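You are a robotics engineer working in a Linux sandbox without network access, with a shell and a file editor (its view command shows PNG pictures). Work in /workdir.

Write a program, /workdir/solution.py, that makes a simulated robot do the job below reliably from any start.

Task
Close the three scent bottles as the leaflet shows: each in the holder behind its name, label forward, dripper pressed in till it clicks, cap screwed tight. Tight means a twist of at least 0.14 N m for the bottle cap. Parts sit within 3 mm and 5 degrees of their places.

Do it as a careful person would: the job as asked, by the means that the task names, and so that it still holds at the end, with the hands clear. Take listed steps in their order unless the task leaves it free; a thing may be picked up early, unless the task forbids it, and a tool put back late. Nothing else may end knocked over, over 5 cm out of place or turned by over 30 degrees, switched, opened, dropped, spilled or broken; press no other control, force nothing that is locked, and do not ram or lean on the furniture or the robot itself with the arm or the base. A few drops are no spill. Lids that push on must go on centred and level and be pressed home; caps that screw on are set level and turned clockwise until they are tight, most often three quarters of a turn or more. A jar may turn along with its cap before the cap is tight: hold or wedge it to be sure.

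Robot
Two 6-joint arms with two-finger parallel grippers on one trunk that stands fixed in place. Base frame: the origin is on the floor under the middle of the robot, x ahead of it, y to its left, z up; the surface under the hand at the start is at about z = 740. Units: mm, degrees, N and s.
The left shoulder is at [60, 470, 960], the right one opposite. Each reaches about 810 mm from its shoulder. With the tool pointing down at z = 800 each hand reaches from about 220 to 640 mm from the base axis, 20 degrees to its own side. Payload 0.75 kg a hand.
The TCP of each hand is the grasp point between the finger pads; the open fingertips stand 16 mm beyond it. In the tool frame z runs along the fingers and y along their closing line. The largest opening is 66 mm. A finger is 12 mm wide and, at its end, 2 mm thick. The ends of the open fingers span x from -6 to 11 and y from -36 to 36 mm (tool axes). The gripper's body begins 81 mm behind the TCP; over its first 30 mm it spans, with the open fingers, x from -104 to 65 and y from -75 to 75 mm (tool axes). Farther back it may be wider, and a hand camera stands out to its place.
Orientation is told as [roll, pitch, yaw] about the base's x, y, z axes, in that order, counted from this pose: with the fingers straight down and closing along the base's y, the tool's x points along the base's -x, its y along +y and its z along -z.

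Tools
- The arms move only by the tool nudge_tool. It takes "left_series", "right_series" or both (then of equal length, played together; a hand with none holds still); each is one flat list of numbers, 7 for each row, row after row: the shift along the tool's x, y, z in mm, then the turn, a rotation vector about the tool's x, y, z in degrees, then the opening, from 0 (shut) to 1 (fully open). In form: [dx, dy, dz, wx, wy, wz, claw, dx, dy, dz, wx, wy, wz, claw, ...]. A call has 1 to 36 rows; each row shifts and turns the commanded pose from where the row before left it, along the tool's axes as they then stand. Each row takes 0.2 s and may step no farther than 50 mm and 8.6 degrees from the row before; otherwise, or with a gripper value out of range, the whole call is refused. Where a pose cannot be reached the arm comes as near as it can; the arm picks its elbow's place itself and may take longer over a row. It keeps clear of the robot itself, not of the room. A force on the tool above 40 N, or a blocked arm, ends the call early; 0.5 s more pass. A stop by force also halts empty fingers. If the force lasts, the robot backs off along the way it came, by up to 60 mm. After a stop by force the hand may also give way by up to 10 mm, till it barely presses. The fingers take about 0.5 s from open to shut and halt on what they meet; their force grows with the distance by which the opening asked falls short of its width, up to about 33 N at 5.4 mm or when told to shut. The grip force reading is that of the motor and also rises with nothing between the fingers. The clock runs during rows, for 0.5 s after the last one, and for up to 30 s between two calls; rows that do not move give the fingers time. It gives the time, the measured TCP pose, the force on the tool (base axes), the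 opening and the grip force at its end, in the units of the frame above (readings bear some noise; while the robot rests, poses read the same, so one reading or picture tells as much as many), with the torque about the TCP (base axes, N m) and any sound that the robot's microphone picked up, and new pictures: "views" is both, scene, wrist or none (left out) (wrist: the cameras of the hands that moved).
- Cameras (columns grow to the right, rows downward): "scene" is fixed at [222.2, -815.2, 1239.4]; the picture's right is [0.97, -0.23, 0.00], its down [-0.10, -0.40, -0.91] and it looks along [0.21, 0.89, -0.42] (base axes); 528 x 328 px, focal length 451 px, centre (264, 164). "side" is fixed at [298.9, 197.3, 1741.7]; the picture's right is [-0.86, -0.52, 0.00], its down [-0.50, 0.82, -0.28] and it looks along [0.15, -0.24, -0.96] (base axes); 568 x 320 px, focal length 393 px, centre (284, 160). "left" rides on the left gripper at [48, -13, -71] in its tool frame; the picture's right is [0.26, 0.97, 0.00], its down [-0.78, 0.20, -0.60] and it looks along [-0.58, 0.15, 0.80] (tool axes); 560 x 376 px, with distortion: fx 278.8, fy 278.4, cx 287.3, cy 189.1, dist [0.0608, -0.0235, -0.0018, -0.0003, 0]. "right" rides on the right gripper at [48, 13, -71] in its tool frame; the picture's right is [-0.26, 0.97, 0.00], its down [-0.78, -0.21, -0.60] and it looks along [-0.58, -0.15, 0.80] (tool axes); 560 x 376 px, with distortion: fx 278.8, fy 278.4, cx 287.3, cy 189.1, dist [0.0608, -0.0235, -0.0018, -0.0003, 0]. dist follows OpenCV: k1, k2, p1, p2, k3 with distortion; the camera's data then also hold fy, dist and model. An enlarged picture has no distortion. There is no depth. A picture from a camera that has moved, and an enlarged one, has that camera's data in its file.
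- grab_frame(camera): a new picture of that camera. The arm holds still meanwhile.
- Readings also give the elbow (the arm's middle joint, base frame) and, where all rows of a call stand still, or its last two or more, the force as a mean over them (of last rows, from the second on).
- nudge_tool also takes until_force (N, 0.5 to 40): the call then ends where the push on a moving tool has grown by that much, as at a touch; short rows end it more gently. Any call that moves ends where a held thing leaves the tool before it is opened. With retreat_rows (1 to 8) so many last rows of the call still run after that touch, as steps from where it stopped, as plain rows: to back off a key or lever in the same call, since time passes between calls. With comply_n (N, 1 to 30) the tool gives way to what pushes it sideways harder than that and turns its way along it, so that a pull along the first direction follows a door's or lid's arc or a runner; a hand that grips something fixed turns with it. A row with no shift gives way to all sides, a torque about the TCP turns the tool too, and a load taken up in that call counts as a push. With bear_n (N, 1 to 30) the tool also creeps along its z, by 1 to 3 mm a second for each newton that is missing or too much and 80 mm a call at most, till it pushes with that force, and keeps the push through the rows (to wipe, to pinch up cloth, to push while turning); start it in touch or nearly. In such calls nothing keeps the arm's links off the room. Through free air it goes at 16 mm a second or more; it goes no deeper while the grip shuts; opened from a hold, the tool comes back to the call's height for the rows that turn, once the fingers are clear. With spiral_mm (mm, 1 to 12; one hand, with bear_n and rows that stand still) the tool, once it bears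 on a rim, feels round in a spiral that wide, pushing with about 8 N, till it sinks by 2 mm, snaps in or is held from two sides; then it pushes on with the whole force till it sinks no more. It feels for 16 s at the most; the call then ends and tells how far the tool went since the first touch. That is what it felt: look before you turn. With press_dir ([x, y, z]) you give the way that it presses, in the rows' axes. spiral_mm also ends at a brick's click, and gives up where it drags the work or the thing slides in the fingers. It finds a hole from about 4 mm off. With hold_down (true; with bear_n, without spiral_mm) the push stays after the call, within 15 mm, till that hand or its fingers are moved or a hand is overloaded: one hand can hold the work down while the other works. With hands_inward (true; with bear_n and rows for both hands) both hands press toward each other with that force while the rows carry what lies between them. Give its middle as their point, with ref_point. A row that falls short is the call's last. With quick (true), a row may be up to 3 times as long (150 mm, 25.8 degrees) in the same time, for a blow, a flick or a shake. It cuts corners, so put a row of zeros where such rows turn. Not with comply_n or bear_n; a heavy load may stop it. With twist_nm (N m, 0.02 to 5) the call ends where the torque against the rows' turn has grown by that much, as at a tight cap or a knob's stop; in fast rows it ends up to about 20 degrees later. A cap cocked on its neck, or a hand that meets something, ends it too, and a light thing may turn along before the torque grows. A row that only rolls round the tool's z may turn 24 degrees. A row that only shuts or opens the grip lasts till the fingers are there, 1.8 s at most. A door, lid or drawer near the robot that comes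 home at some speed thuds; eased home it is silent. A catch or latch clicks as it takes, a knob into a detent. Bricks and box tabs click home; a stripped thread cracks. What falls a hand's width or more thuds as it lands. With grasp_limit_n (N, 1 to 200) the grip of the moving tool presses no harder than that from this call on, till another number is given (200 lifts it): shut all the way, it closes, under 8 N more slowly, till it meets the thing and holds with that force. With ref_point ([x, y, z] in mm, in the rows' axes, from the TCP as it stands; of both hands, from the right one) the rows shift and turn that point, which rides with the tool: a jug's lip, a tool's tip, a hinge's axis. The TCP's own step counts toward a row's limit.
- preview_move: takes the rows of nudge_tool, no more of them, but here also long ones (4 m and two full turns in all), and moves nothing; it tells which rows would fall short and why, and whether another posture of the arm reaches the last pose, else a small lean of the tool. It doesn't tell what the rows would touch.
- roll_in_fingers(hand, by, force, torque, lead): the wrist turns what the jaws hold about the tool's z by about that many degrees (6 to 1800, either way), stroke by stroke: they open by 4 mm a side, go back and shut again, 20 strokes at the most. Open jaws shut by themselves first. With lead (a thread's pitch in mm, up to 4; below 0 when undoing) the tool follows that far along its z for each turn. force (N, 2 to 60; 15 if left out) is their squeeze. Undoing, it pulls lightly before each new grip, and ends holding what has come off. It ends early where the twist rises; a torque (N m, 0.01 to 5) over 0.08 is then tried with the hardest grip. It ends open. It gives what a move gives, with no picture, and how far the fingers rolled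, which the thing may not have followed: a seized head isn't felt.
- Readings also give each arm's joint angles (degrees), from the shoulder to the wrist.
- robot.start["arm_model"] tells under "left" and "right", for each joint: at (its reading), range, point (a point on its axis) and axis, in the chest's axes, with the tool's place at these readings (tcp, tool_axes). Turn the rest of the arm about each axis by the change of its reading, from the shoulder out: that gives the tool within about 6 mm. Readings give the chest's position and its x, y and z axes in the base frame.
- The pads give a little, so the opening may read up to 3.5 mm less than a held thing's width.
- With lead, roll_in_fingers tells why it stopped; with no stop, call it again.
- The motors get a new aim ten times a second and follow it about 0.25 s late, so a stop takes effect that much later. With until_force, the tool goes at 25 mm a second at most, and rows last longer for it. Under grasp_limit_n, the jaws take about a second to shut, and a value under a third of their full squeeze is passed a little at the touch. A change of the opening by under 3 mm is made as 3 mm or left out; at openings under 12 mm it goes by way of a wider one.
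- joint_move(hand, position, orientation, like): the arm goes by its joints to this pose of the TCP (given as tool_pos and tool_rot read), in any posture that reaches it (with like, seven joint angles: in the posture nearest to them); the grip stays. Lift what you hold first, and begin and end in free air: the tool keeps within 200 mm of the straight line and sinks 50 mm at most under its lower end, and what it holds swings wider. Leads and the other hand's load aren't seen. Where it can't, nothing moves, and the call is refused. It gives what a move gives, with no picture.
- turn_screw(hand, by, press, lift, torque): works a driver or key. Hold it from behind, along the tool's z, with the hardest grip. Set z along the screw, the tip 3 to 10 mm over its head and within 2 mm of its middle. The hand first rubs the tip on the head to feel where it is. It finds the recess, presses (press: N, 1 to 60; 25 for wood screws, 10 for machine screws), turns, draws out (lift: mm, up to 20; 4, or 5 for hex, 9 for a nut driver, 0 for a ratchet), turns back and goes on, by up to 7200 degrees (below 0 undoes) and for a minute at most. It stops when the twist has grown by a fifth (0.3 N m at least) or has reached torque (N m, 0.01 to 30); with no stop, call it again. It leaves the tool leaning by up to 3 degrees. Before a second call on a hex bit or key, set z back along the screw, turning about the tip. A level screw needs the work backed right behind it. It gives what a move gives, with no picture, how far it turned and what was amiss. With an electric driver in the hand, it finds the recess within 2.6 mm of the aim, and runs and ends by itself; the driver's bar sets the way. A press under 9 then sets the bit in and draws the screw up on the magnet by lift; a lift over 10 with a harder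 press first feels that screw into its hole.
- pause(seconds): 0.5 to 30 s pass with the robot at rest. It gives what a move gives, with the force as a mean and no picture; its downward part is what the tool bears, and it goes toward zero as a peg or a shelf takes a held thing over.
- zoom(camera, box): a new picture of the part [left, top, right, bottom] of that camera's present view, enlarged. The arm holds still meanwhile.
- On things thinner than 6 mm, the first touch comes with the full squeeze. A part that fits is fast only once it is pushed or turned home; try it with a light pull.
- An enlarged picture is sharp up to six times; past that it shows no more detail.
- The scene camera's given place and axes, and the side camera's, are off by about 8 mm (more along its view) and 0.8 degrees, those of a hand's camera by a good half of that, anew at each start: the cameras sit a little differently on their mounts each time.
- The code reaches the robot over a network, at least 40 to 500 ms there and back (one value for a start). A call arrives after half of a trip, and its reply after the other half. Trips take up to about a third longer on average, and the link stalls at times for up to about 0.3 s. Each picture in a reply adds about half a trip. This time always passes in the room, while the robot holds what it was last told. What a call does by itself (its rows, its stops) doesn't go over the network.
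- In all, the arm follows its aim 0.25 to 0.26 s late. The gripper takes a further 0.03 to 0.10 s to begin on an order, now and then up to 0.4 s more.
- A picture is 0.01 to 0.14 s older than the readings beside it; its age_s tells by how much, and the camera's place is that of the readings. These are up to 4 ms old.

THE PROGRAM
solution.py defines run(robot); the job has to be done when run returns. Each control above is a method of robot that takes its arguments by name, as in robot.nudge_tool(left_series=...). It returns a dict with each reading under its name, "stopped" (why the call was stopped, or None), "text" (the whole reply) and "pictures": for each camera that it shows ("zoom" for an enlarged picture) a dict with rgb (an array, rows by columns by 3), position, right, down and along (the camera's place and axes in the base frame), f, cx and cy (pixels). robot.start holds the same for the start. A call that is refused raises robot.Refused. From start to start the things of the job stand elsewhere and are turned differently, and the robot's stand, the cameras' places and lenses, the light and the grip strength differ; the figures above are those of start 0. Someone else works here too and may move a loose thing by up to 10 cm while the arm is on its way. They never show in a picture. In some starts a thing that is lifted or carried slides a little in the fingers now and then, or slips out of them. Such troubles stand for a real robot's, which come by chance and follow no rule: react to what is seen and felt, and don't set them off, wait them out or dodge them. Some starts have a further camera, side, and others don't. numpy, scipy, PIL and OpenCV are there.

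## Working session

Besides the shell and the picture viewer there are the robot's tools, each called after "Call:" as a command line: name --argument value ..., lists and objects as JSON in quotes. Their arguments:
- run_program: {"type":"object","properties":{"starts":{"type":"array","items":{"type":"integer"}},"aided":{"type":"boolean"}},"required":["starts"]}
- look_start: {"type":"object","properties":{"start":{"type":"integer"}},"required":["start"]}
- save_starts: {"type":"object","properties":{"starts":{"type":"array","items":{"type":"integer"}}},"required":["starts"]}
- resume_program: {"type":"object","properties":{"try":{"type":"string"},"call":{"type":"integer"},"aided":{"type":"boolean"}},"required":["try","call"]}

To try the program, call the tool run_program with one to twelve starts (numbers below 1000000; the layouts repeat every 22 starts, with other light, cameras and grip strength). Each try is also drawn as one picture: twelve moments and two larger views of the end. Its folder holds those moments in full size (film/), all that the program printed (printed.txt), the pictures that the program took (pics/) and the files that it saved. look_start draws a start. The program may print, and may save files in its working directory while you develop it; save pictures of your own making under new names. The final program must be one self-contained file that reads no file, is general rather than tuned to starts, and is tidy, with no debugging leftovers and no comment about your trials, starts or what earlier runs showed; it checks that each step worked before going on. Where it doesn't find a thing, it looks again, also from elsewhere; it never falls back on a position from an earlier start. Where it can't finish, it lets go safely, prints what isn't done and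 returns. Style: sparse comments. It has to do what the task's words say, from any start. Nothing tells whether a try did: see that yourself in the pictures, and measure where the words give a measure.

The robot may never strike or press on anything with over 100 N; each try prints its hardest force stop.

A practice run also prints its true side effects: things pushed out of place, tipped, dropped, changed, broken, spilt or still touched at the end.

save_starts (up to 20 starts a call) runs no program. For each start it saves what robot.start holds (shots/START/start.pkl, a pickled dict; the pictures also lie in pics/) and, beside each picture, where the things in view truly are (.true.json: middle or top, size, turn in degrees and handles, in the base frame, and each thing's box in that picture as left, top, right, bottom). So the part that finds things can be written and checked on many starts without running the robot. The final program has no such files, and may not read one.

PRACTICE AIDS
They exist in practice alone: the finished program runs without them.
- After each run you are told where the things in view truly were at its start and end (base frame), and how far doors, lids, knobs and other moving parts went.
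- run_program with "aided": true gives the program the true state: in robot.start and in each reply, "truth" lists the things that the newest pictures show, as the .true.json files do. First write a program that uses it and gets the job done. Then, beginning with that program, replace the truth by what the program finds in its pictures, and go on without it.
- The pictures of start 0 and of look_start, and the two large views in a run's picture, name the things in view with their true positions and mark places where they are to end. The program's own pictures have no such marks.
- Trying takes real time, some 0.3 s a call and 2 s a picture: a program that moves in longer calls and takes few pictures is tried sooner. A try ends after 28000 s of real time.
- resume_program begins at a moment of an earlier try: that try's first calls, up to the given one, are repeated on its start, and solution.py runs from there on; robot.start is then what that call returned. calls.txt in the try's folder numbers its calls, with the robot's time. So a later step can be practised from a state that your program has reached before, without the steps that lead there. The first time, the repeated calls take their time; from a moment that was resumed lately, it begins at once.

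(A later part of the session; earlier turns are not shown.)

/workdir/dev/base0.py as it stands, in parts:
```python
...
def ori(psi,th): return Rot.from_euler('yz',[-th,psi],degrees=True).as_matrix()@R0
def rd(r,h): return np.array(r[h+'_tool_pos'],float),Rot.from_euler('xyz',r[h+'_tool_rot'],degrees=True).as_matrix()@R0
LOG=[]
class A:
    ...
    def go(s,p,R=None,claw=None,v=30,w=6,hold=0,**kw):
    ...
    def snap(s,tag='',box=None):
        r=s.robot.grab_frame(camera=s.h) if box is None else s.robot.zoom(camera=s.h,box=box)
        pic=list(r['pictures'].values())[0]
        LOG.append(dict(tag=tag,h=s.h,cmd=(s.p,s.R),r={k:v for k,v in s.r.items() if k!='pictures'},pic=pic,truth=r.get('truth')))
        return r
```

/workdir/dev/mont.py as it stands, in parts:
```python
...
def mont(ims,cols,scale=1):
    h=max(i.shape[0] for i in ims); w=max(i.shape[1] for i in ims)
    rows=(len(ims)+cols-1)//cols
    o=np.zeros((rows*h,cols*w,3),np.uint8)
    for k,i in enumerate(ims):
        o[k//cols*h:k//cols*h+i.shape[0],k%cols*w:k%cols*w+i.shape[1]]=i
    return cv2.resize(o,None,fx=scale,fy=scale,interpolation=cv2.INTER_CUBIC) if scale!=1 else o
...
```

```bash
cd /workdir; d=$(ls -d runs/* | tail -1); ls $d; cat $d/printed.txt | cut -c1-220
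```

```text
calls.txt
film
film.png
log.pkl
pics
printed.txt
solution.py
right t 2.2 cmd [ 330. -380. 1000.] err [ 0.3  1.1 -0.8] [-0.   0.9  0.1] F [9.1, 2.6, 3.3] [-0.15, 0.26, 0.02] op 66.0 0.1 
taken ['stopped', 'text', 'taken', 'truth', 'pictures']
left t 4.3 cmd [400.  60. 960.] err [-1.4  2.4  4.6] [ 0.2  0.1 -0.1] F [-12.8, 13.3, -4.3] [0.24, 0.15, 0.04] op 66.0 0.1 
left t 6.0 cmd [440.  20. 900.] err [-1.3 -0.3  3.8] [-0.1  0.   0.3] F [-3.1, 4.5, 0.8] [0.06, -0.02, 0.05] op 66.0 0.2 
left t 8.1 cmd [420.  80. 920.] err [ -1.   -1.9 -14.2] [1.1 1.2 0.3] F [11.4, -13.1, 0.0] [0.12, 0.22, 0.06] op 66.0 0.0 
left t 10.4 cmd [380.   0. 900.] err [0.5 3.  3.4] [-0.2  0.  -0.3] F [-8.4, 15.1, -2.6] [-0.19, -0.07, -0.1] op 66.0 0.2 
left t 12.0 cmd [470.   0. 930.] err [-35.1   1.2  -7.8] [-0.3 -7.7  0.3] F [-8.9, 11.2, -1.9] [-0.19, -0.18, 0.02] op 66.0 0.1 
left t 14.7 cmd [450. 100. 920.] err [-33.6  -0.7 -25.9] [ 1.2 -6.4  0.1] F [8.2, -9.1, -2.0] [0.2, 0.09, -0.01] op 66.0 0.0 
left t 16.2 cmd [480.  60. 940.] err [-36.2   2.5  -7.1] [-0.7 -7.7  0.2] F [-9.8, 12.2, -1.8] [-0.09, -0.13, -0.01] op 66.0 0.1 
left t 18.6 cmd [500. 150. 920.] err [-34.9  -2.  -21.5] [ 0.6 -6.  -0.1] F [12.1, -9.7, -1.6] [0.16, 0.2, -0.07] op 66.0 0.1 
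left t 22.7 cmd [350. -50. 880.] err [-25.4   0.9 -22.7] [ 0.1 -7.6 -0.6] F [-5.6, 18.6, -0.1] [-0.14, -0.08, -0.14] op 66.0 0.0 
left t 25.6 cmd [350. 200. 950.] err [-33.2  -1.3 -32. ] [-0.  -7.3 -0.2] F [6.0, -8.8, -1.6] [-0.22, -0.15, -0.04] op 66.0 0.0 
left t 28.9 cmd [420. -40. 960.] err [-39.2   6.8 -15. ] [-0.3 -7.6 -1.8] F [-2.7, 5.9, 0.4] [-0.25, -0.07, -0.07] op 66.0 0.1 
left t 33.9 cmd [560. 150. 950.] err [-36.8   2.    2.2] [-0.4 -7.6 -1.2] F [-16.1, 9.5, -3.7] [-0.06, -0.25, 0.06] op 66.0 0.0 
left t 38.2 cmd [400.  60. 960.] err [-36.9   8.  -25.4] [ 0.3 -7.3 -2. ] F [-6.4, 9.8, -4.6] [-0.18, -0.12, -0.04] op 66.0 0.1 
left t 39.3 cmd [401.  60. 960.] err [-37.8   7.8 -24.8] [ 0.3 -7.3 -1.9] F [-5.8, 10.4, -4.5] [-0.26, -0.11, -0.04] op 66.0 0.1 
left t 40.1 cmd [402.  60. 960.] err [-38.7   7.6 -24.4] [ 0.3 -7.4 -1.9] F [-6.1, 9.7, -3.5] [-0.24, -0.11, 0.01] op 66.0 0.1 
left t 41.0 cmd [403.  60. 960.] err [-39.4   7.1 -23.7] [ 0.2 -7.4 -1.8] F [-6.8, 9.7, -4.3] [-0.24, -0.13, -0.03] op 66.0 0.2 
left t 41.9 cmd [404.  60. 960.] err [-39.2   7.3 -22.6] [ 0.1 -7.5 -1.8] F [-7.8, 9.1, -4.1] [-0.27, -0.13, -0.04] op 66.0 0.1 
left t 42.7 cmd [406.  60. 960.] err [-38.8   7.  -19.5] [-0.1 -7.7 -1.8] F [-8.7, 12.3, -2.5] [-0.26, -0.16, -0.04] op 66.0 0.1 
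left t 43.6 cmd [408.  60. 960.] err [-38.9   6.5 -17.4] [-0.3 -7.9 -1.8] F [-9.8, 13.1, -2.8] [-0.25, -0.13, 0.01] op 66.0 0.0 
left t 44.6 cmd [407.  60. 960.] err [-37.4   6.4 -16.9] [-0.3 -7.9 -1.8] F [-5.5, 8.0, 0.2] [-0.05, -0.05, 0.03] op 66.0 0.1 
left t 45.5 cmd [406.  60. 960.] err [-36.4   6.4 -17. ] [-0.3 -7.9 -1.8] F [-0.3, -0.2, 1.9] [0.12, 0.1, -0.02] op 66.0 0.0 
left t 46.3 cmd [405.  60. 960.] err [-35.6   6.4 -17.2] [-0.3 -7.9 -1.8] F [0.5, -0.7, 2.2] [0.15, 0.11, -0.01] op 66.0 0.1 
left t 47.2 cmd [404.  60. 960.] err [-35.    6.8 -18.3] [-0.2 -7.8 -1.8] F [4.5, -5.8, 3.9] [0.19, 0.11, 0.03] op 66.0 0.1 
left t 48.1 cmd [402.  60. 960.] err [-34.9   6.7 -20.5] [-0.1 -7.7 -1.8] F [5.6, -6.4, 4.0] [0.22, 0.16, 0.01] op 66.0 0.1 
left t 49.0 cmd [400.  60. 960.] err [-35.1   6.6 -22.3] [ 0.1 -7.5 -1.8] F [5.7, -6.7, 3.9] [0.19, 0.19, 0.03] op 66.0 0.2 
left t 49.8 cmd [400.  61. 960.] err [-35.4   6.2 -23.2] [ 0.2 -7.4 -1.8] F [6.1, -9.4, 2.2] [0.16, 0.2, 0.0] op 66.0 0.0 
left t 50.7 cmd [400.  62. 960.] err [-36.4   6.5 -25.6] [ 0.4 -7.3 -1.9] F [6.9, -9.5, 2.3] [0.23, 0.21, 0.05] op 66.0 0.0 
left t 51.6 cmd [400.  63. 960.] err [-36.5   5.6 -25.7] [ 0.5 -7.3 -1.9] F [6.9, -8.7, 1.9] [0.2, 0.18, 0.02] op 66.0 0.1 
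left t 52.5 cmd [400.  64. 960.] err [-37.    5.4 -27.4] [ 0.6 -7.1 -1.9] F [7.4, -10.8, 2.8] [0.22, 0.18, 0.03] op 66.0 0.0 
left t 53.4 cmd [400.  66. 960.] err [-37.9   4.7 -30. ] [ 0.8 -7.  -1.9] F [7.6, -12.8, 1.9] [0.23, 0.18, 0.06] op 66.0 0.0 
left t 54.2 cmd [400.  68. 960.] err [-37.6   5.4 -33.2] [ 1.1 -6.8 -1.7] F [9.7, -13.7, 1.0] [0.23, 0.2, 0.03] op 66.0 0.1 
left t 55.1 cmd [400.  67. 960.] err [-37.5   6.7 -33.2] [ 1.1 -6.8 -1.7] F [5.5, -7.5, -1.9] [0.03, 0.07, 0.04] op 66.0 0.1 
left t 55.9 cmd [400.  66. 960.] err [-37.4   7.7 -33. ] [ 1.1 -6.8 -1.7] F [1.6, -1.5, -2.8] [-0.02, 0.01, -0.02] op 66.0 0.0 
left t 56.8 cmd [400.  65. 960.] err [-37.4   8.5 -32.7] [ 1.  -6.8 -1.7] F [-1.5, 3.5, -5.7] [-0.18, -0.07, -0.04] op 66.0 0.0 
left t 57.7 cmd [400.  64. 960.] err [-37.2   8.5 -31.1] [ 0.9 -6.9 -1.8] F [-3.6, 6.0, -5.0] [-0.21, -0.09, -0.02] op 66.0 0.1 
left t 58.5 cmd [400.  62. 960.] err [-37.1   9.5 -29.5] [ 0.7 -7.1 -1.8] F [-5.1, 6.7, -4.9] [-0.27, -0.16, -0.09] op 66.0 0.0 
left t 59.4 cmd [400.  60. 960.] err [-36.6   9.6 -27.1] [ 0.5 -7.2 -1.9] F [-4.5, 8.9, -4.8] [-0.24, -0.1, 0.01] op 66.0 0.0 
left t 60.2 cmd [400.  60. 961.] err [-37.1   9.4 -27.3] [ 0.5 -7.2 -1.9] F [-4.8, 8.3, -4.9] [-0.25, -0.12, -0.03] op 66.0 0.1 
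left t 61.1 cmd [400.  60. 962.] err [-37.5   9.  -27.3] [ 0.6 -7.2 -1.9] F [-5.5, 8.5, -4.6] [-0.24, -0.15, -0.07] op 66.0 0.1 
left t 61.9 cmd [400.  60. 963.] err [-37.5   8.8 -28. ] [ 0.5 -7.2 -1.9] F [-4.1, 7.8, -3.9] [-0.27, -0.15, -0.05] op 66.0 0.1 
left t 62.8 cmd [400.  60. 964.] err [-37.6   9.1 -28.6] [ 0.6 -7.2 -1.9] F [-3.6, 6.7, -4.0] [-0.24, -0.09, -0.07] op 66.0 0.0 
left t 63.6 cmd [400.  60. 966.] err [-37.8   8.8 -29.4] [ 0.6 -7.1 -1.9] F [-4.6, 6.7, -5.3] [-0.22, -0.12, -0.02] op 66.0 0.0 
left t 64.5 cmd [400.  60. 968.] err [-38.3   9.1 -30.9] [ 0.8 -7.  -1.8] F [-2.9, 6.8, -5.9] [-0.21, -0.15, -0.05] op 66.0 0.0 
left t 65.3 cmd [400.  60. 967.] err [-37.8   8.6 -28.6] [ 0.7 -7.1 -1.8] F [-4.4, 7.3, -5.2] [-0.21, -0.12, -0.05] op 66.0 0.0 
left t 66.2 cmd [400.  60. 966.] err [-37.7   8.4 -27.4] [ 0.6 -7.2 -1.9] F [0.7, 0.3, -1.3] [0.14, 0.13, -0.02] op 66.0 0.1 
left t 67.0 cmd [400.  60. 965.] err [-37.7   8.3 -26.2] [ 0.6 -7.2 -1.9] F [1.2, -1.2, -0.8] [0.13, 0.13, 0.0] op 66.0 0.0 
left t 67.9 cmd [400.  60. 964.] err [-37.5   7.7 -25.4] [ 0.5 -7.3 -1.9] F [3.8, -5.4, 1.3] [0.23, 0.21, 0.02] op 66.0 0.1 
left t 68.8 cmd [400.  60. 962.] err [-36.9   6.4 -23. ] [ 0.2 -7.5 -1.9] F [4.6, -6.5, 2.2] [0.17, 0.2, 0.05] op 66.0 0.0 
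left t 69.6 cmd [400.  60. 960.] err [-36.7   6.1 -21.2] [ 0.1 -7.6 -1.9] F [5.8, -7.9, 3.4] [0.23, 0.15, 0.03] op 66.0 0.1 
left t 72.5 cmd [ 330.  380. 1000.] err [-29.8   6.6 -33.1] [-0.6 -7.5 -1.6] F [9.3, -3.6, 1.0] [-0.05, -0.27, -0.02] op 66.0 0.0 
right t 75.1 cmd [ 400. -100.  960.] err [-2.3 -1.8  2.6] [ 0.2 -0.1 -0.1] F [-8.9, -11.1, -3.0] [0.24, -0.15, 0.0] op 66.0 0.1 
right t 76.6 cmd [440. -60. 900.] err [-2.5 -0.8  3.6] [ 0.3 -0.2 -0.3] F [-13.0, -13.3, -2.5] [0.19, -0.2, -0.01] op 66.0 0.1 
right t 78.7 cmd [ 420. -120.  920.] err [ -1.    0.1 -14.4] [-1.3  1.  -0. ] F [9.6, 10.3, -0.3] [-0.21, 0.14, 0.01] op 66.0 0.1 
right t 81.0 cmd [380. -40. 900.] err [ 0.  -1.9  2.2] [0.3 0.1 0.1] F [-5.9, -10.9, -1.1] [0.24, -0.06, 0.05] op 66.0 0.0 
right t 82.8 cmd [470. -40. 930.] err [-11.6   0.   -2.5] [-0.4 -2.4 -0.1] F [-6.9, -6.4, -1.2] [0.13, -0.26, -0.02] op 66.0 0.2 
right t 85.5 cmd [ 450. -140.  920.] err [-12.5   0.9 -16.4] [-1.2 -0.9 -0.2] F [9.2, 8.2, -1.6] [-0.22, 0.17, 0.02] op 66.0 0.1 
right t 87.0 cmd [ 480. -100.  940.] err [-11.3  -3.   -0.9] [ 0.7 -2.5  0.1] F [-10.1, -10.9, -1.4] [0.18, -0.13, 0.0] op 66.0 0.0 
right t 89.5 cmd [ 500. -190.  920.] err [-12.6   0.8 -16.8] [-0.7 -0.5  0.1] F [12.2, 6.2, -1.2] [-0.18, 0.23, 0.08] op 66.0 0.0 
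right t 93.5 cmd [350.  10. 880.] err [-7.9 -2.2 -3.7] [ 0.1 -2.5  0.4] F [-4.9, -13.7, -1.2] [0.21, -0.05, 0.15] op 66.0 0.0 
right t 96.4 cmd [ 350. -240.  950.] err [ -9.7   2.7 -14. ] [-0.2 -1.9  0. ] F [7.6, 7.5, -2.0] [0.11, -0.24, 0.03] op 66.0 0.0 
right t 99.8 cmd [420.   0. 960.] err [-11.9  -2.   -3.9] [ 0.2 -2.4  0.2] F [-5.4, -8.5, -0.4] [0.23, -0.18, 0.06] op 66.0 0.1 
right t 104.9 cmd [ 560. -190.  950.] err [-12.7  -0.1   2.8] [ 0.3 -2.4 -0.3] F [-14.9, -6.9, -3.1] [0.04, -0.22, -0.05] op 66.0 0.2 
right t 109.2 cmd [ 400. -100.  960.] err [-11.3  -1.8 -17.8] [-1.  -1.3  0.4] F [-1.9, -3.3, -4.9] [0.28, -0.14, -0.01] op 66.0 0.1 
time_s: 109.2
left_tool_pos: [296.9, 389.2, 966.4]
left_tool_rot: [-0.6, -7.2, -1.2]
left_wrist_force: [2.6, -1.9, -1.6]
left_wrist_torque: [-0.03, -0.08, 0.03]
left_opening: 66.0
left_finger_force: 0.1
left_joint angles: [20.2, -22.3, 0.0, 130.8, -2.0, 64.4, 19.7]
left_elbow: [5.0, 490.0, 1259.9]
right_tool_pos: [388.7, -101.8, 942.2]
right_tool_rot: [-1.0, -1.3, 0.4]
right_wrist_force: [-1.9, -3.3, -4.9]
right_wrist_torque: [0.28, -0.14, -0.01]
right_opening: 66.0
right_finger_force: 0.1
right_joint angles: [48.9, 29.0, 0.0, 70.9, -1.6, 80.0, 48.7]
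right_elbow: [189.9, -321.0, 1192.9]
right joints allow a turn about the tool's z of: [120.0, -220.0]
chest position: [0.1, -0.0, 959.9]
chest axes: [[1.0, 0.0, 0.0], [0.0, 1.0, 0.0], [0.0, 0.0, 1.0]]
```

```bash
cd /workdir; cat > dev/kin0.py <<'E'
import numpy as np
from scipy.spatial.transform import Rotation as Rot
R0=np.diag([-1.,1,-1])
J6=[0,1,3,4,5,6]
def rv(v): return Rot.from_rotvec(v).as_matrix()
class Kin:
    def __init__(s,start,h):
        m=start['arm_model'][h]; s.c=np.array(start['chest position'],float); s.A=np.array(start['chest axes'],float).T
        s.at=np.array(m['at'])[J6]; s.pt=np.array(m['point'])[J6]@s.A.T+s.c; ax=np.array(m['axis'])[J6]@s.A.T; s.ax=ax/np.linalg.norm(ax,axis=1)[:,None]
        s.p0=s.A@m['tcp']+s.c; s.R0=Rot.from_matrix(s.A@np.array(m['tool_axes']).T).as_matrix()
    def fk(s,q,jac=False):
        R=np.eye(3);t=np.zeros(3);P=[];X=[]
        for j in range(6):
            P.append(R@s.pt[j]+t);X.append(R@s.ax[j])
            Q=rv(s.ax[j]*np.radians(q[j]-s.at[j])); t=t+R@(s.pt[j]-Q@s.pt[j]);R=R@Q
        p=R@s.p0+t;R=R@s.R0
        if jac:
            X=np.array(X);return p,R,np.vstack([np.cross(X,p-np.array(P)).T,X.T])
        return p,R
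    def ik(s,p,R,q):
        q=np.array(q,float)
        for _ in range(30):
            a,B,J=s.fk(q,True);e=np.r_[p-a,Rot.from_matrix(R@B.T).as_rotvec()]
            d=np.linalg.solve(J,e);q+=np.degrees(d)*min(1,.3/np.abs(d).max())
            if np.abs(d).max()<1e-7:break
        return q
E
python3 - <<'E'
import sys;sys.path.insert(0,'dev')
from kin0 import *;import pickle,cv2;from mont import mont
np.set_printoptions(precision=2,suppress=True,linewidth=200)
L=pickle.load(open('runs/003_start0/log.pkl','rb'));st=pickle.load(open('shots/0/start.pkl','rb'))
for i,e in enumerate(L):
    h=e['h'];k=Kin(st,h);r=e['r'];q=np.array(r[h+'_joint angles'])[J6]
    p,R,J=k.fk(q,True);mR=Rot.from_euler('xyz',r[h+'_tool_rot'],degrees=True).as_matrix()@R0
    tau=J.T@np.r_[np.array(r[h+'_wrist_force'])/1000,r[h+'_wrist_torque']]
    print(h,q,'fkerr',p-r[h+'_tool_pos'],np.degrees(Rot.from_matrix(R@mR.T).as_rotvec()),'tau',tau,'e',k.ik(*e['cmd'],q)-q if i%13<4 else '', 'cam',mR.T@(e['pic']['position']-r[h+'_tool_pos']))
cv2.imwrite('dev/m.png',mont([e['pic']['rgb'][...,::-1] for e in L[:6]+L[13:19]],3))
E
```

```text
left [50.3 37.8 51.5  0.  91.  50.2] fkerr [ 0.02  0.04 -0.13] [0.02 0.04 0.07] tau [0.67 2.48 5.17 0.23 3.95 0.04] e [ 0.04  0.53 -0.08  0.04 -0.71  0.07] cam [ 48.2  -13.44 -71.06]
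left [ 49.9  63.4  14.6   0.1 102.   40.2] fkerr [ 0.18  0.14 -0.07] [0.02 0.   0.05] tau [-0.36 -0.13  0.54 -0.17  1.12  0.05] e [-0.07 -0.01  0.74 -0.07 -0.69 -0.43] cam [ 48.15 -13.43 -70.98]
left [48.  32.8 71.9 -1.4 67.   8.6] fkerr [ 0.13 -0.1   0.41] [-0.04 -0.05 -0.09] tau [ 0.18 -0.7  -4.51  0.13 -3.19  0.07] e [-0.2  -1.96  0.82 -0.06 -0.41 -0.4 ] cam [ 48.68 -12.9  -71.4 ]
left [ 61.6  39.5  62.6 -18.6  68.9  66.6] fkerr [-0.06 -0.22 -0.39] [ 0.    0.   -0.07] tau [-0.82  2.25  4.98  0.41  3.24 -0.03] e [ 0.24  0.89 -1.02 -0.15  0.47  0.49] cam [ 48.21 -13.19 -71.45]
left [53.3 60.3 17.5 -6.  97.3 52.6] fkerr [0.56 0.12 0.19] [-0.08 -0.03  0.1 ] tau [-0.05  1.42  2.25  0.03  2.62  0.04] e  cam [ 47.97 -12.78 -71.81]
left [ 48.7  20.4 100.  -12.5  31.7  11.5] fkerr [-0.12 -0.31  0.19] [-0.07 -0.02 -0.02] tau [ 0.21  0.43 -3.08 -0.18 -1.74 -0.06] e  cam [ 48.62 -12.99 -71.34]
left [48.9 32.5 68.3 -6.7 63.7  5.7] fkerr [-0.04 -0.48  0.66] [-0.04 -0.08 -0.01] tau [-0.67  1.27  4.34 -0.06  2.96 -0.  ] e  cam [ 47.33 -13.79 -71.59]
left [ 34.5  24.8  89.3  14.   48.2 -54.5] fkerr [-0.07 -0.05  0.14] [ 0.01  0.01 -0.05] tau [ 0.1   0.13 -3.98  0.3  -2.53 -0.02] e  cam [ 47.8  -12.94 -71.6 ]
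left [ 73.5  49.8  56.2 -33.9  71.7  93.4] fkerr [-0.27 -0.03 -0.35] [-0.05  0.04 -0.01] tau [-1.87  1.9   4.75  0.52  3.62 -0.04] e  cam [ 48.03 -13.03 -71.92]
left [ 49.9   0.5 119.3  -8.7  45.7   9.4] fkerr [ 0.24 -0.34  0.43] [-0.07 -0.11 -0.03] tau [ 0.67 -0.11 -3.38  0.07 -2.25 -0.  ] e  cam [ 48.55 -12.14 -71.7 ]
left [ 61.2  60.3  13.6 -11.5 100.9  76.8] fkerr [0.49 0.5  0.01] [-0.05  0.03  0.06] tau [-0.47 -0.39  0.35 -0.1   1.02 -0.01] e  cam [ 48.22 -12.74 -71.27]
left [ 30.7  35.2  59.8  11.1  73.5 -73.7] fkerr [-0.1   0.22  0.33] [ 0.04 -0.05  0.01] tau [ 0.66  1.97  5.09 -0.26  3.55 -0.01] e  cam [ 47.43 -13.11 -71.66]
left [55.4 28.6 73.5 -6.3 74.1 54.9] fkerr [-0.12  0.26 -0.75] [0.1  0.06 0.02] tau [-0.36  2.4   4.25  0.08  2.17 -0.02] e  cam [ 48.39 -13.   -71.42]
right [47.4 29.7 65.8  0.1 84.3 47.4] fkerr [ 0.45  0.04 -0.1 ] [0.01 0.   0.07] tau [-0.47  1.18  3.86 -0.14  2.56  0.  ] e [ 0.01  0.82 -0.9  -0.07  0.3  -0.01] cam [ 47.9   14.16 -70.33]
right [47.3 45.7 48.9  0.1 85.1 37.5] fkerr [-0.28  0.15 -0.58] [-0.05  0.08  0.08] tau [0.3  2.17 4.64 0.09 3.44 0.01] e [-0.14  1.16 -1.59 -0.08  0.76 -0.35] cam [ 47.73  13.97 -70.08]
right [44.7 26.9 82.  -1.1 62.8  5. ] fkerr [0.02 0.49 0.11] [-0.01 -0.    0.14] tau [ 0.34 -0.36 -3.81  0.03 -2.53 -0.02] e [-0.2  -1.83  0.32  0.22 -0.12 -0.18] cam [ 48.49  13.41 -70.61]
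right [ 59.5  32.2  75.7 -19.   62.8  66.7] fkerr [-0.5   0.22 -0.25] [-0.04  0.04  0.09] tau [-0.9   1.06  3.58  0.26  2.22  0.04] e [ 0.15  0.6  -0.63 -0.29  0.29  0.37] cam [ 48.79  14.17 -71.08]
right [ 47.9  60.4  15.9  -2.  102.4  47.5] fkerr [-0.16  0.62  0.31] [0.05 0.05 0.04] tau [0.4  0.73 1.29 0.05 1.61 0.03] e  cam [ 48.2   13.9  -73.28]
right [41.1 18.7 99.1  0.3 37.3 -4.2] fkerr [ 0.56 -0.11  0.3 ] [ 0.04 -0.08 -0.07] tau [ 0.07  0.39 -3.12 -0.04 -1.82 -0.04] e  cam [ 48.88  13.74 -70.81]
right [42.2 32.3 66.7 -0.7 68.8 -2.9] fkerr [-0.22  0.49  0.43] [-0.02 -0.    0.  ] tau [-0.74  0.85  3.84 -0.19  2.73  0.01] e  cam [ 46.92  13.6  -70.94]
right [ 27.5  26.6  84.9  17.8  57.2 -60.9] fkerr [ 0.3  -0.   -0.03] [ 0.04 -0.   -0.01] tau [-0.7   0.12 -3.41  0.1  -2.33 -0.01] e  cam [ 47.54  13.26 -70.34]
right [ 68.7  41.1  66.9 -28.9  68.2  88.5] fkerr [0.53 0.12 0.55] [ 0.06 -0.04 -0.02] tau [-1.38  1.65  4.08  0.42  2.62 -0.03] e  cam [ 48.65  13.66 -71.26]
right [ 40.   -1.  116.4  -0.6  53.3  -5. ] fkerr [0.16 0.52 0.36] [ 0.01 -0.06  0.14] tau [ 0.36  0.22 -3.09  0.06 -2.26 -0.04] e  cam [ 48.27  12.54 -71.08]
right [ 55.7  57.7  15.9  -6.9 103.5  73.7] fkerr [-0.2   0.53  0.38] [ 0.01 -0.04  0.04] tau [-0.36 -0.02  0.97 -0.12  1.71 -0.03] e  cam [ 48.7   13.38 -71.04]
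right [ 25.1  40.1  50.9  13.8  82.9 -76. ] fkerr [-0.1   0.86  0.13] [-0.01  0.03  0.14] tau [ 0.77  1.63  4.03 -0.2   3.1  -0.01] e  cam [ 46.98  13.13 -70.36]
right [48.9 29.  70.9 -1.6 80.  48.7] fkerr [-0.01  0.2  -0.02] [0.03 0.01 0.07] tau [-0.39  2.18  2.09 -0.04  0.45  0.02] e  cam [ 48.71  13.52 -70.67]
```

View /workdir/dev/m.png

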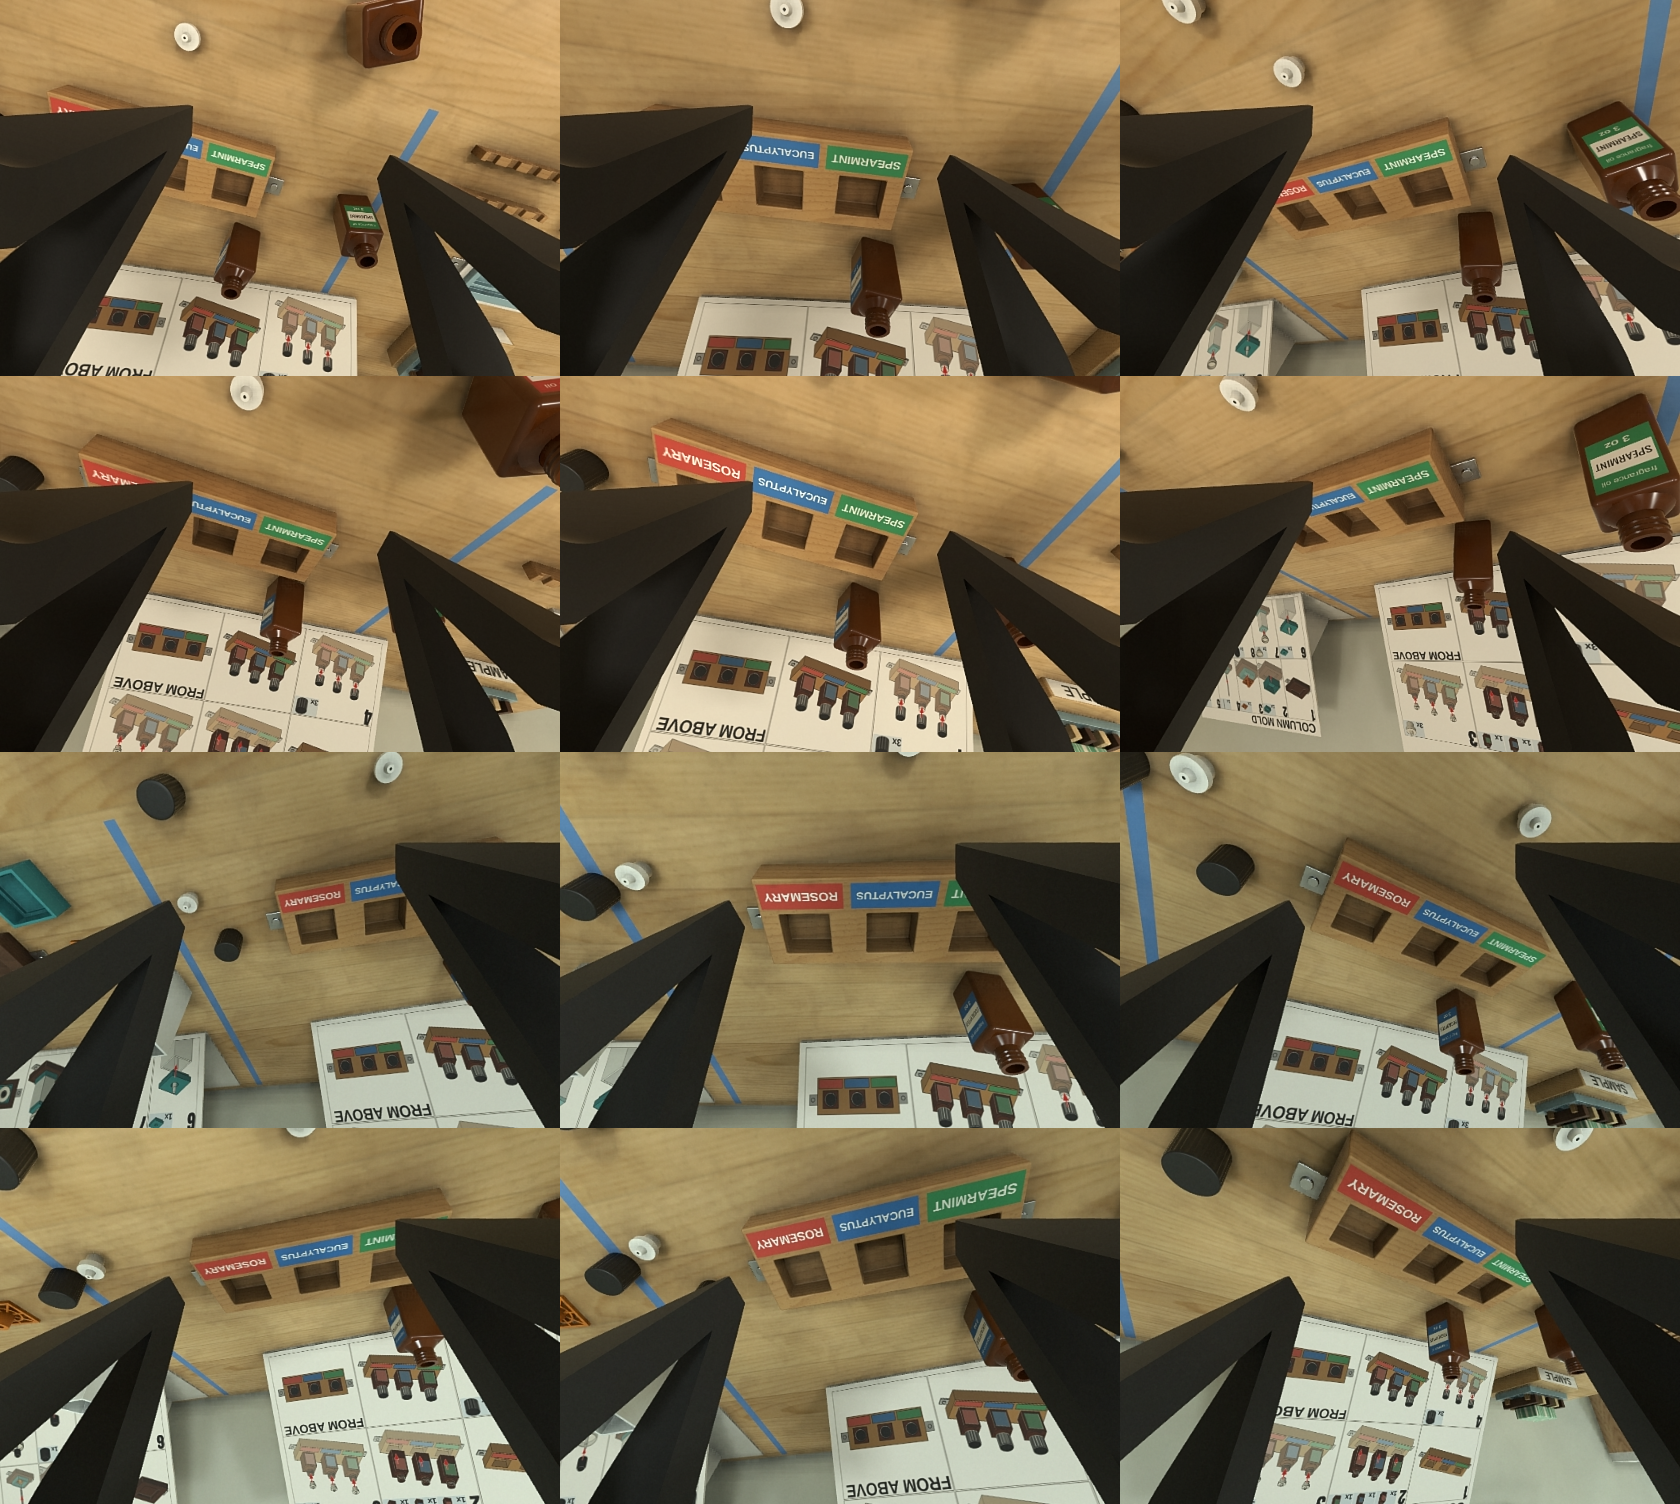

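```bash
cd /workdir; cat dev/kin0.py dev/base0.py - > solution.py <<'E'
def run(robot):
    np.set_printoptions(precision=2,suppress=True,linewidth=200)
    L,Rr=A(robot,'left'),A(robot,'right')
    Rr.go([330,-380,1000],ori(0,0))
    D=[]
    for a,h,pose in ((L,'left',([520,40,900],ori(-43,30))),(L,'left',([380,200,900],ori(-43,10)))):
        k=Kin(robot.start,h)
        a.go(*pose); q0=k.ik(*pose,k.at)
        for j in range(6):
            for d in [1,2,3,4,4.25,4.5,4.5,4,3.5,3,2.5,2,1.5,1,0.5,0,-1,-2,-1.5,-1,-0.5,0,0.5,1,1.5,2,0]:
                q=q0.copy();q[j]+=d
                r=a.go(*k.fk(q))
                m=k.ik(*rd(r,h),q)
                D.append((h,j,q,m,r[h+'_wrist_force'],r[h+'_wrist_torque']))
    r=robot.joint_move(hand='left',position=[380,200,950],orientation=[0,0,-40]); print('JM',r['text'])
    L.p,L.R=np.array([380.,200,950]),ori(-40,0)
    L.go([380,200,950]);L.go([380,200,950]);L.go([450,150,950]);L.go([380,200,950])
    # close-ups
    L.go([300,190,900],ori(-50,30)); L.go([315,170,850],ori(-50,35)); L.snap('bottle'); L.snap('bottle',[100,0,480,255])
    L.go([300,190,900],ori(-50,30)); L.go([330,380,1000],ori(0,0))
    Rr.go([400,-250,900],ori(0,30)); Rr.go([505,-212,790],ori(0,40)); Rr.snap('cap'); Rr.snap('cap',[170,0,450,188])
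    Rr.go([400,-230,900],ori(0,30))
    Rr.go([380,-50,850],ori(45,35)); Rr.go([385,-46,785],ori(45,40)); Rr.snap('drip'); Rr.snap('drip',[170,0,450,188])
    Rr.go([380,-50,850],ori(45,35))
    Rr.go([400,-230,950],ori(90,0))
    for c in (1,0.5,0):
        Rr.go(Rr.p,claw=c,hold=4); Rr.snap('fingers')
        z=robot.zoom(camera='scene',box=[200,30,340,170])
    Rr.go([400,-230,950],ori(0,0),claw=1);z=robot.zoom(camera='scene',box=[200,30,340,170])
    pickle.dump((LOG,D),open('log.pkl','wb'))
E
```

```text
(no output)
```

Call:
run_program --starts '[0]' --aided true

```text
start 0: the program ran to its end; ended at 329 s after 360 calls; force stops 0; side effects: none; picture: runs/004_start0/film.png
truly, at the start (base frame, mm): spearmint scent bottle middle [539.0, 193.0, 788.0], turned -77.0 degrees; eucalyptus scent bottle middle [631.0, 71.0, 788.0], turned -12.0 degrees; rosemary scent bottle middle [351.0, 125.0, 788.0], turned -63.0 degrees; dripper middle [405.0, -26.0, 752.0], turned -77.0 degrees; bottle cap middle [388.0, -213.0, 755.0], turned 76.0 degrees; dripper middle [344.0, -68.0, 752.0], turned 115.0 degrees; bottle cap middle [554.0, -212.0, 755.0], turned 72.0 degrees; dripper middle [489.0, -237.0, 752.0], turned 102.0 degrees; bottle cap middle [507.0, -283.0, 755.0], turned 104.0 degrees; foot cup middle [448.0, -410.0, 752.0], turned -86.0 degrees; square tube middle [618.0, -330.0, 790.0], turned -87.0 degrees
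truly, at the end (base frame, mm): spearmint scent bottle middle [539.0, 193.0, 788.0], turned -77.0 degrees; eucalyptus scent bottle middle [631.0, 71.0, 788.0], turned -12.0 degrees; rosemary scent bottle middle [351.0, 125.0, 788.0], turned -63.0 degrees; dripper middle [405.0, -26.0, 752.0], turned -77.0 degrees; bottle cap middle [388.0, -213.0, 755.0], turned 76.0 degrees; dripper middle [344.0, -68.0, 752.0], turned 115.0 degrees; bottle cap middle [554.0, -212.0, 755.0], turned 72.0 degrees; dripper middle [489.0, -237.0, 752.0], turned 102.0 degrees; bottle cap middle [507.0, -283.0, 755.0], turned 104.0 degrees; notched rail middle [423.0, 355.0, 750.0], turned -90.0 degrees; foot cup middle [448.0, -410.0, 752.0], turned -86.0 degrees; square tube middle [618.0, -330.0, 790.0], turned -87.0 degrees; notched rail middle [475.0, 355.0, 750.0], turned -90.0 degrees; pattern screen middle [543.0, -395.0, 750.0], turned -96.0 degrees; light slat middle [448.0, 478.0, 749.0], turned 0.0 degrees; light slat middle [448.0, 526.0, 749.0], turned 0.0 degrees
0, 959.9]
chest axes: [[1.0, 0.0, 0.0], [0.0, 1.0, 0.0], [0.0, 0.0, 1.0]]
left t 293.5 cmd [380. 200. 950.] err [-2.2  3.1 -4.9] [ 0.4  0.6 -0.1] F [-9.9, 8.4, -3.0] [-0.19, -0.19, -0.04] op 66.0 0.0 
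left t 294.4 cmd [380. 200. 950.] err [-2.1  2.9 -4.7] [ 0.4  0.6 -0.1] F [-8.2, 7.0, -2.2] [-0.2, -0.17, -0.01] op 66.0 0.0 
left t 295.7 cmd [450. 150. 950.] err [-3.9  2.4 -6.8] [0.5 0.8 0. ] F [-12.7, 10.5, -4.2] [-0.17, -0.14, 0.0] op 66.0 0.0 
left t 297.0 cmd [380. 200. 950.] err [  0.8   0.1 -16.1] [ 1.5  1.8 -0.1] F [11.1, -8.7, 0.4] [0.14, 0.21, 0.0] op 66.0 0.1 
left t 298.8 cmd [300. 190. 900.] err [ -0.4   2.4 -11.5] [1.4 1.4 0.2] F [6.7, -6.6, -3.0] [0.18, 0.09, -0.02] op 66.0 0.2 
left t 300.0 cmd [315. 170. 850.] err [-0.2  1.2  0.3] [ 0.2  0.1 -0. ] F [1.6, -1.6, 6.0] [0.21, 0.19, -0.04] op 66.0 0.0 
left t 301.5 cmd [300. 190. 900.] err [ -6.8   5.3 -17. ] [ 1.6  1.7 -0.3] F [0.4, 0.9, -8.6] [-0.17, -0.07, 0.02] op 66.0 0.1 
left t 304.1 cmd [ 330.  380. 1000.] err [-3.8 -1.2 -5.4] [ 0.3  0.7 -0.6] F [-7.9, 1.9, -4.9] [-0.12, -0.22, -0.03] op 66.0 0.1 
right t 306.0 cmd [ 400. -250.  900.] err [ 1.3 -1.1  8.1] [ 0.8 -0.3 -0.4] F [-1.8, -0.6, 4.0] [-0.2, 0.15, -0.2] op 66.0 0.1 
right t 307.9 cmd [ 505. -212.  790.] err [-3.3  0.2  4.8] [ 0.2  0.2 -0.1] F [-7.6, -5.3, 5.1] [-0.21, -0.05, -0.26] op 66.0 0.0 
right t 310.2 cmd [ 400. -230.  900.] err [ 2.   2.5 -6.4] [-0.3  0.3  0.1] F [8.2, 6.5, -3.4] [0.2, -0.11, 0.14] op 66.0 0.2 
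right t 312.5 cmd [380. -50. 850.] err [ 0.8 -1.5  2.8] [-0.4 -0.2 -0.6] F [-4.9, -7.7, 1.8] [-0.31, 0.1, -0.06] op 66.0 0.0 
right t 314.1 cmd [385. -46. 785.] err [4.4 3.6 9.2] [ 0.5 -0.4 -0.6] F [0.6, 0.9, 3.0] [-0.14, -0.17, -0.24] op 66.0 0.1 
right t 316.0 cmd [380. -50. 850.] err [ -2.4  -4.1 -17.4] [-1.5  0.6  0. ] F [0.8, -0.6, -6.5] [0.19, -0.13, 0.05] op 66.0 0.0 
right t 318.6 cmd [ 400. -230.  950.] err [ -3.6   1.4 -13.2] [-0.6  1.4 -0.2] F [-0.1, 0.2, -6.0] [0.21, -0.2, -0.04] op 66.0 0.0 
right t 320.3 cmd [ 400. -230.  950.] err [ -3.4   0.9 -11.5] [-0.7  1.5 -0.1] F [0.9, 1.5, -5.4] [0.22, -0.21, -0.04] op 66.0 0.1 
right t 322.6 cmd [ 400. -230.  950.] err [ -2.7   0.6 -10.5] [-0.7  1.3 -0. ] F [2.5, 1.5, -3.6] [0.06, 0.05, -0.07] op 32.9 0.0 
right t 324.9 cmd [ 400. -230.  950.] err [-2.4  0.6 -9.9] [-0.6  1.2  0.1] F [1.1, 2.6, -5.0] [0.11, -0.25, -0.03] op 0.0 25.5 
right t 329.0 cmd [ 400. -230.  950.] err [-2.   0.4 -8.1] [-0.5  1.3  0.4] F [4.5, 3.7, -2.4] [-0.17, 0.15, 0.01] op 65.7 0.1
```

```bash
cd /workdir; d=$(ls -d runs/* | tail -1); grep -A32 JM $d/printed.txt | cut -c1-200 | grep -v "^right_"; python3 - <<E
import pickle,numpy as np,sys,cv2,glob
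sys.path.insert(0,'dev');from mont import mont
L,D=pickle.load(open('$d/log.pkl','rb'))
np.set_printoptions(precision=2,suppress=True,linewidth=250)
for b in range(12):
    S=D[b*27:b*27+27];j=S[0][1]
    if b==0: print('cmd ',np.array([s[2][j]-S[-1][2][j] for s in S]))
    print(b//6,j,np.array([s[2][j]-s[3][j] for s in S]))
print(D[0][2],D[-1][2])
cv2.imwrite('dev/m.png',mont([cv2.imread(f) for f in sorted(glob.glob('$d/pics/*.png'))[4:]],3))
E
```

```text
JM time_s: 292.7
left_tool_pos: [377.9, 203.2, 944.2]
left_tool_rot: [-0.1, 0.6, -40.1]
left_wrist_force: [-9.1, 8.6, -2.6]
left_wrist_torque: [-0.2, -0.11, -0.02]
left_opening: 66.0
left_finger_force: 0.1
left_joint angles: [40.0, 14.3, 0.0, 93.6, 0.1, 72.8, -0.2]
left_elbow: [160.9, 385.0, 1236.1]
chest position: [0.1, -0.0, 959.9]
chest axes: [[1.0, 0.0, 0.0], [0.0, 1.0, 0.0], [0.0, 0.0, 1.0]]
left t 293.5 cmd [380. 200. 950.] err [-2.2  3.1 -4.9] [ 0.4  0.6 -0.1] F [-9.9, 8.4, -3.0] [-0.19, -0.19, -0.04] op 66.0 0.0 
left t 294.4 cmd [380. 200. 950.] err [-2.1  2.9 -4.7] [ 0.4  0.6 -0.1] F [-8.2, 7.0, -2.2] [-0.2, -0.17, -0.01] op 66.0 0.0 
left t 295.7 cmd [450. 150. 950.] err [-3.9  2.4 -6.8] [0.5 0.8 0. ] F [-12.7, 10.5, -4.2] [-0.17, -0.14, 0.0] op 66.0 0.0 
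left t 297.0 cmd [380. 200. 950.] err [  0.8   0.1 -16.1] [ 1.5  1.8 -0.1] F [11.1, -8.7, 0.4] [0.14, 0.21, 0.0] op 66.0 0.1 
left t 298.8 cmd [300. 190. 900.] err [ -0.4   2.4 -11.5] [1.4 1.4 0.2] F [6.7, -6.6, -3.0] [0.18, 0.09, -0.02] op 66.0 0.2 
left t 300.0 cmd [315. 170. 850.] err [-0.2  1.2  0.3] [ 0.2  0.1 -0. ] F [1.6, -1.6, 6.0] [0.21, 0.19, -0.04] op 66.0 0.0 
left t 301.5 cmd [300. 190. 900.] err [ -6.8   5.3 -17. ] [ 1.6  1.7 -0.3] F [0.4, 0.9, -8.6] [-0.17, -0.07, 0.02] op 66.0 0.1 
left t 304.1 cmd [ 330.  380. 1000.] err [-3.8 -1.2 -5.4] [ 0.3  0.7 -0.6] F [-7.9, 1.9, -4.9] [-0.12, -0.22, -0.03] op 66.0 0.1 
right t 306.0 cmd [ 400. -250.  900.] err [ 1.3 -1.1  8.1] [ 0.8 -0.3 -0.4] F [-1.8, -0.6, 4.0] [-0.2, 0.15, -0.2] op 66.0 0.1 
right t 307.9 cmd [ 505. -212.  790.] err [-3.3  0.2  4.8] [ 0.2  0.2 -0.1] F [-7.6, -5.3, 5.1] [-0.21, -0.05, -0.26] op 66.0 0.0 
right t 310.2 cmd [ 400. -230.  900.] err [ 2.   2.5 -6.4] [-0.3  0.3  0.1] F [8.2, 6.5, -3.4] [0.2, -0.11, 0.14] op 66.0 0.2 
right t 312.5 cmd [380. -50. 850.] err [ 0.8 -1.5  2.8] [-0.4 -0.2 -0.6] F [-4.9, -7.7, 1.8] [-0.31, 0.1, -0.06] op 66.0 0.0 
right t 314.1 cmd [385. -46. 785.] err [4.4 3.6 9.2] [ 0.5 -0.4 -0.6] F [0.6, 0.9, 3.0] [-0.14, -0.17, -0.24] op 66.0 0.1 
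right t 316.0 cmd [380. -50. 850.] err [ -2.4  -4.1 -17.4] [-1.5  0.6  0. ] F [0.8, -0.6, -6.5] [0.19, -0.13, 0.05] op 66.0 0.0 
cmd  [ 1.    2.    3.    4.    4.25  4.5   4.5   4.    3.5   3.    2.5   2.    1.5   1.    0.5   0.   -1.   -2.   -1.5  -1.   -0.5   0.    0.5   1.    1.5   2.    0.  ]
0 0 [ 0.16  0.17  0.31  0.25  0.25  0.21  0.21 -0.11 -0.04 -0.11 -0.12 -0.13 -0.2  -0.12 -0.18 -0.12 -0.06 -0.12  0.13  0.2   0.17  0.17  0.14  0.2   0.1   0.25 -0.04]
0 1 [ 0.72  0.46  0.46  0.46  0.42  0.35  0.32 -0.21 -0.7  -1.16 -1.67 -2.12 -2.23 -2.38 -2.24 -2.1  -2.42 -2.17 -1.5  -1.08 -0.52 -0.    0.44  0.8   0.66  0.58 -1.55]
0 2 [ 0.88  0.74  1.29  0.94  0.65  0.61  0.45 -0.04 -0.09 -0.53 -0.13 -0.06  0.02 -0.09 -0.5  -0.4  -0.31 -0.34  0.29  0.72  0.37  0.22  0.49  0.78  0.78  0.34 -0.23]
0 3 [-0.07 -0.36 -0.44  0.06 -0.59 -0.27 -0.26 -0.7  -0.84 -0.62 -0.7  -0.4  -0.78 -0.35 -0.53 -0.82 -0.83 -1.03 -0.3  -0.59 -0.58 -0.38 -0.29 -0.38 -0.3  -0.21 -0.73]
0 4 [ 0.06  0.1   0.23  0.02  0.26 -0.07 -0.11 -0.34 -0.32 -0.71 -0.57 -0.75 -0.77 -0.26 -0.3  -0.6  -0.75 -0.28  0.21 -0.12  0.43  0.07 -0.44 -0.04 -0.29  0.22 -0.6 ]
0 5 [ 0.33  0.13  0.85  0.81  0.64  0.38  0.38  0.53 -0.05  0.11 -0.07 -0.41 -0.05 -0.14 -0.47 -0.13 -0.12  0.12  0.62  0.68  0.6   0.46  0.37  0.29  0.52  0.81  0.1 ]
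1 0 [ 0.38  0.25  0.15  0.03  0.19  0.34  0.24 -0.15 -0.26 -0.   -0.22 -0.17 -0.29 -0.17 -0.18 -0.08  0.14 -0.14  0.32  0.11  0.22  0.35  0.05  0.32  0.09  0.27 -0.1 ]
1 1 [ 0.3   0.67  0.64  0.6   0.64  0.83  0.85  0.28 -0.23 -0.71 -1.2  -1.32 -1.49 -1.49 -1.42 -1.52 -1.44 -1.34 -0.78 -0.26  0.23  0.69  1.02  0.83  0.95  0.96 -1.07]
1 2 [ 0.47  0.15  0.06  0.2   0.09  0.03 -0.05 -0.53 -0.49 -0.59 -0.26 -0.46 -0.6  -0.81 -0.58 -0.5  -0.45 -0.59  0.12  0.35  0.2   0.36  0.08  0.45  0.36  0.01 -0.71]
1 3 [-0.57 -0.13 -0.39 -0.04 -0.16 -0.64 -0.65 -0.66 -0.55 -0.75 -0.81 -0.76 -0.58 -0.86 -0.55 -0.7  -0.69 -0.8  -0.41  0.06 -0.43 -0.08 -0.05 -0.53 -0.32  0.21 -0.81]
1 4 [ 0.09  0.26  0.27  0.44  0.5   0.67  0.47 -0.   -0.02  0.15 -0.36 -0.26 -0.12 -0.07  0.15 -0.36 -0.35 -0.06  0.44  0.59  0.06  0.45  0.48  0.55  0.26  0.78 -0.37]
1 5 [ 0.88  0.5   1.    0.4   0.65  0.44  0.44 -0.07 -0.21 -0.35 -0.27 -0.78 -0.24 -0.71 -0.18 -0.37 -0.1  -0.26  0.25  0.54  0.49  0.1   0.46  0.45  0.89  0.27  0.47]
[44.09 40.45 64.35 -0.04 45.26  0.04] [ 39.9   12.1  106.61   0.7   51.36  -3.55]
```

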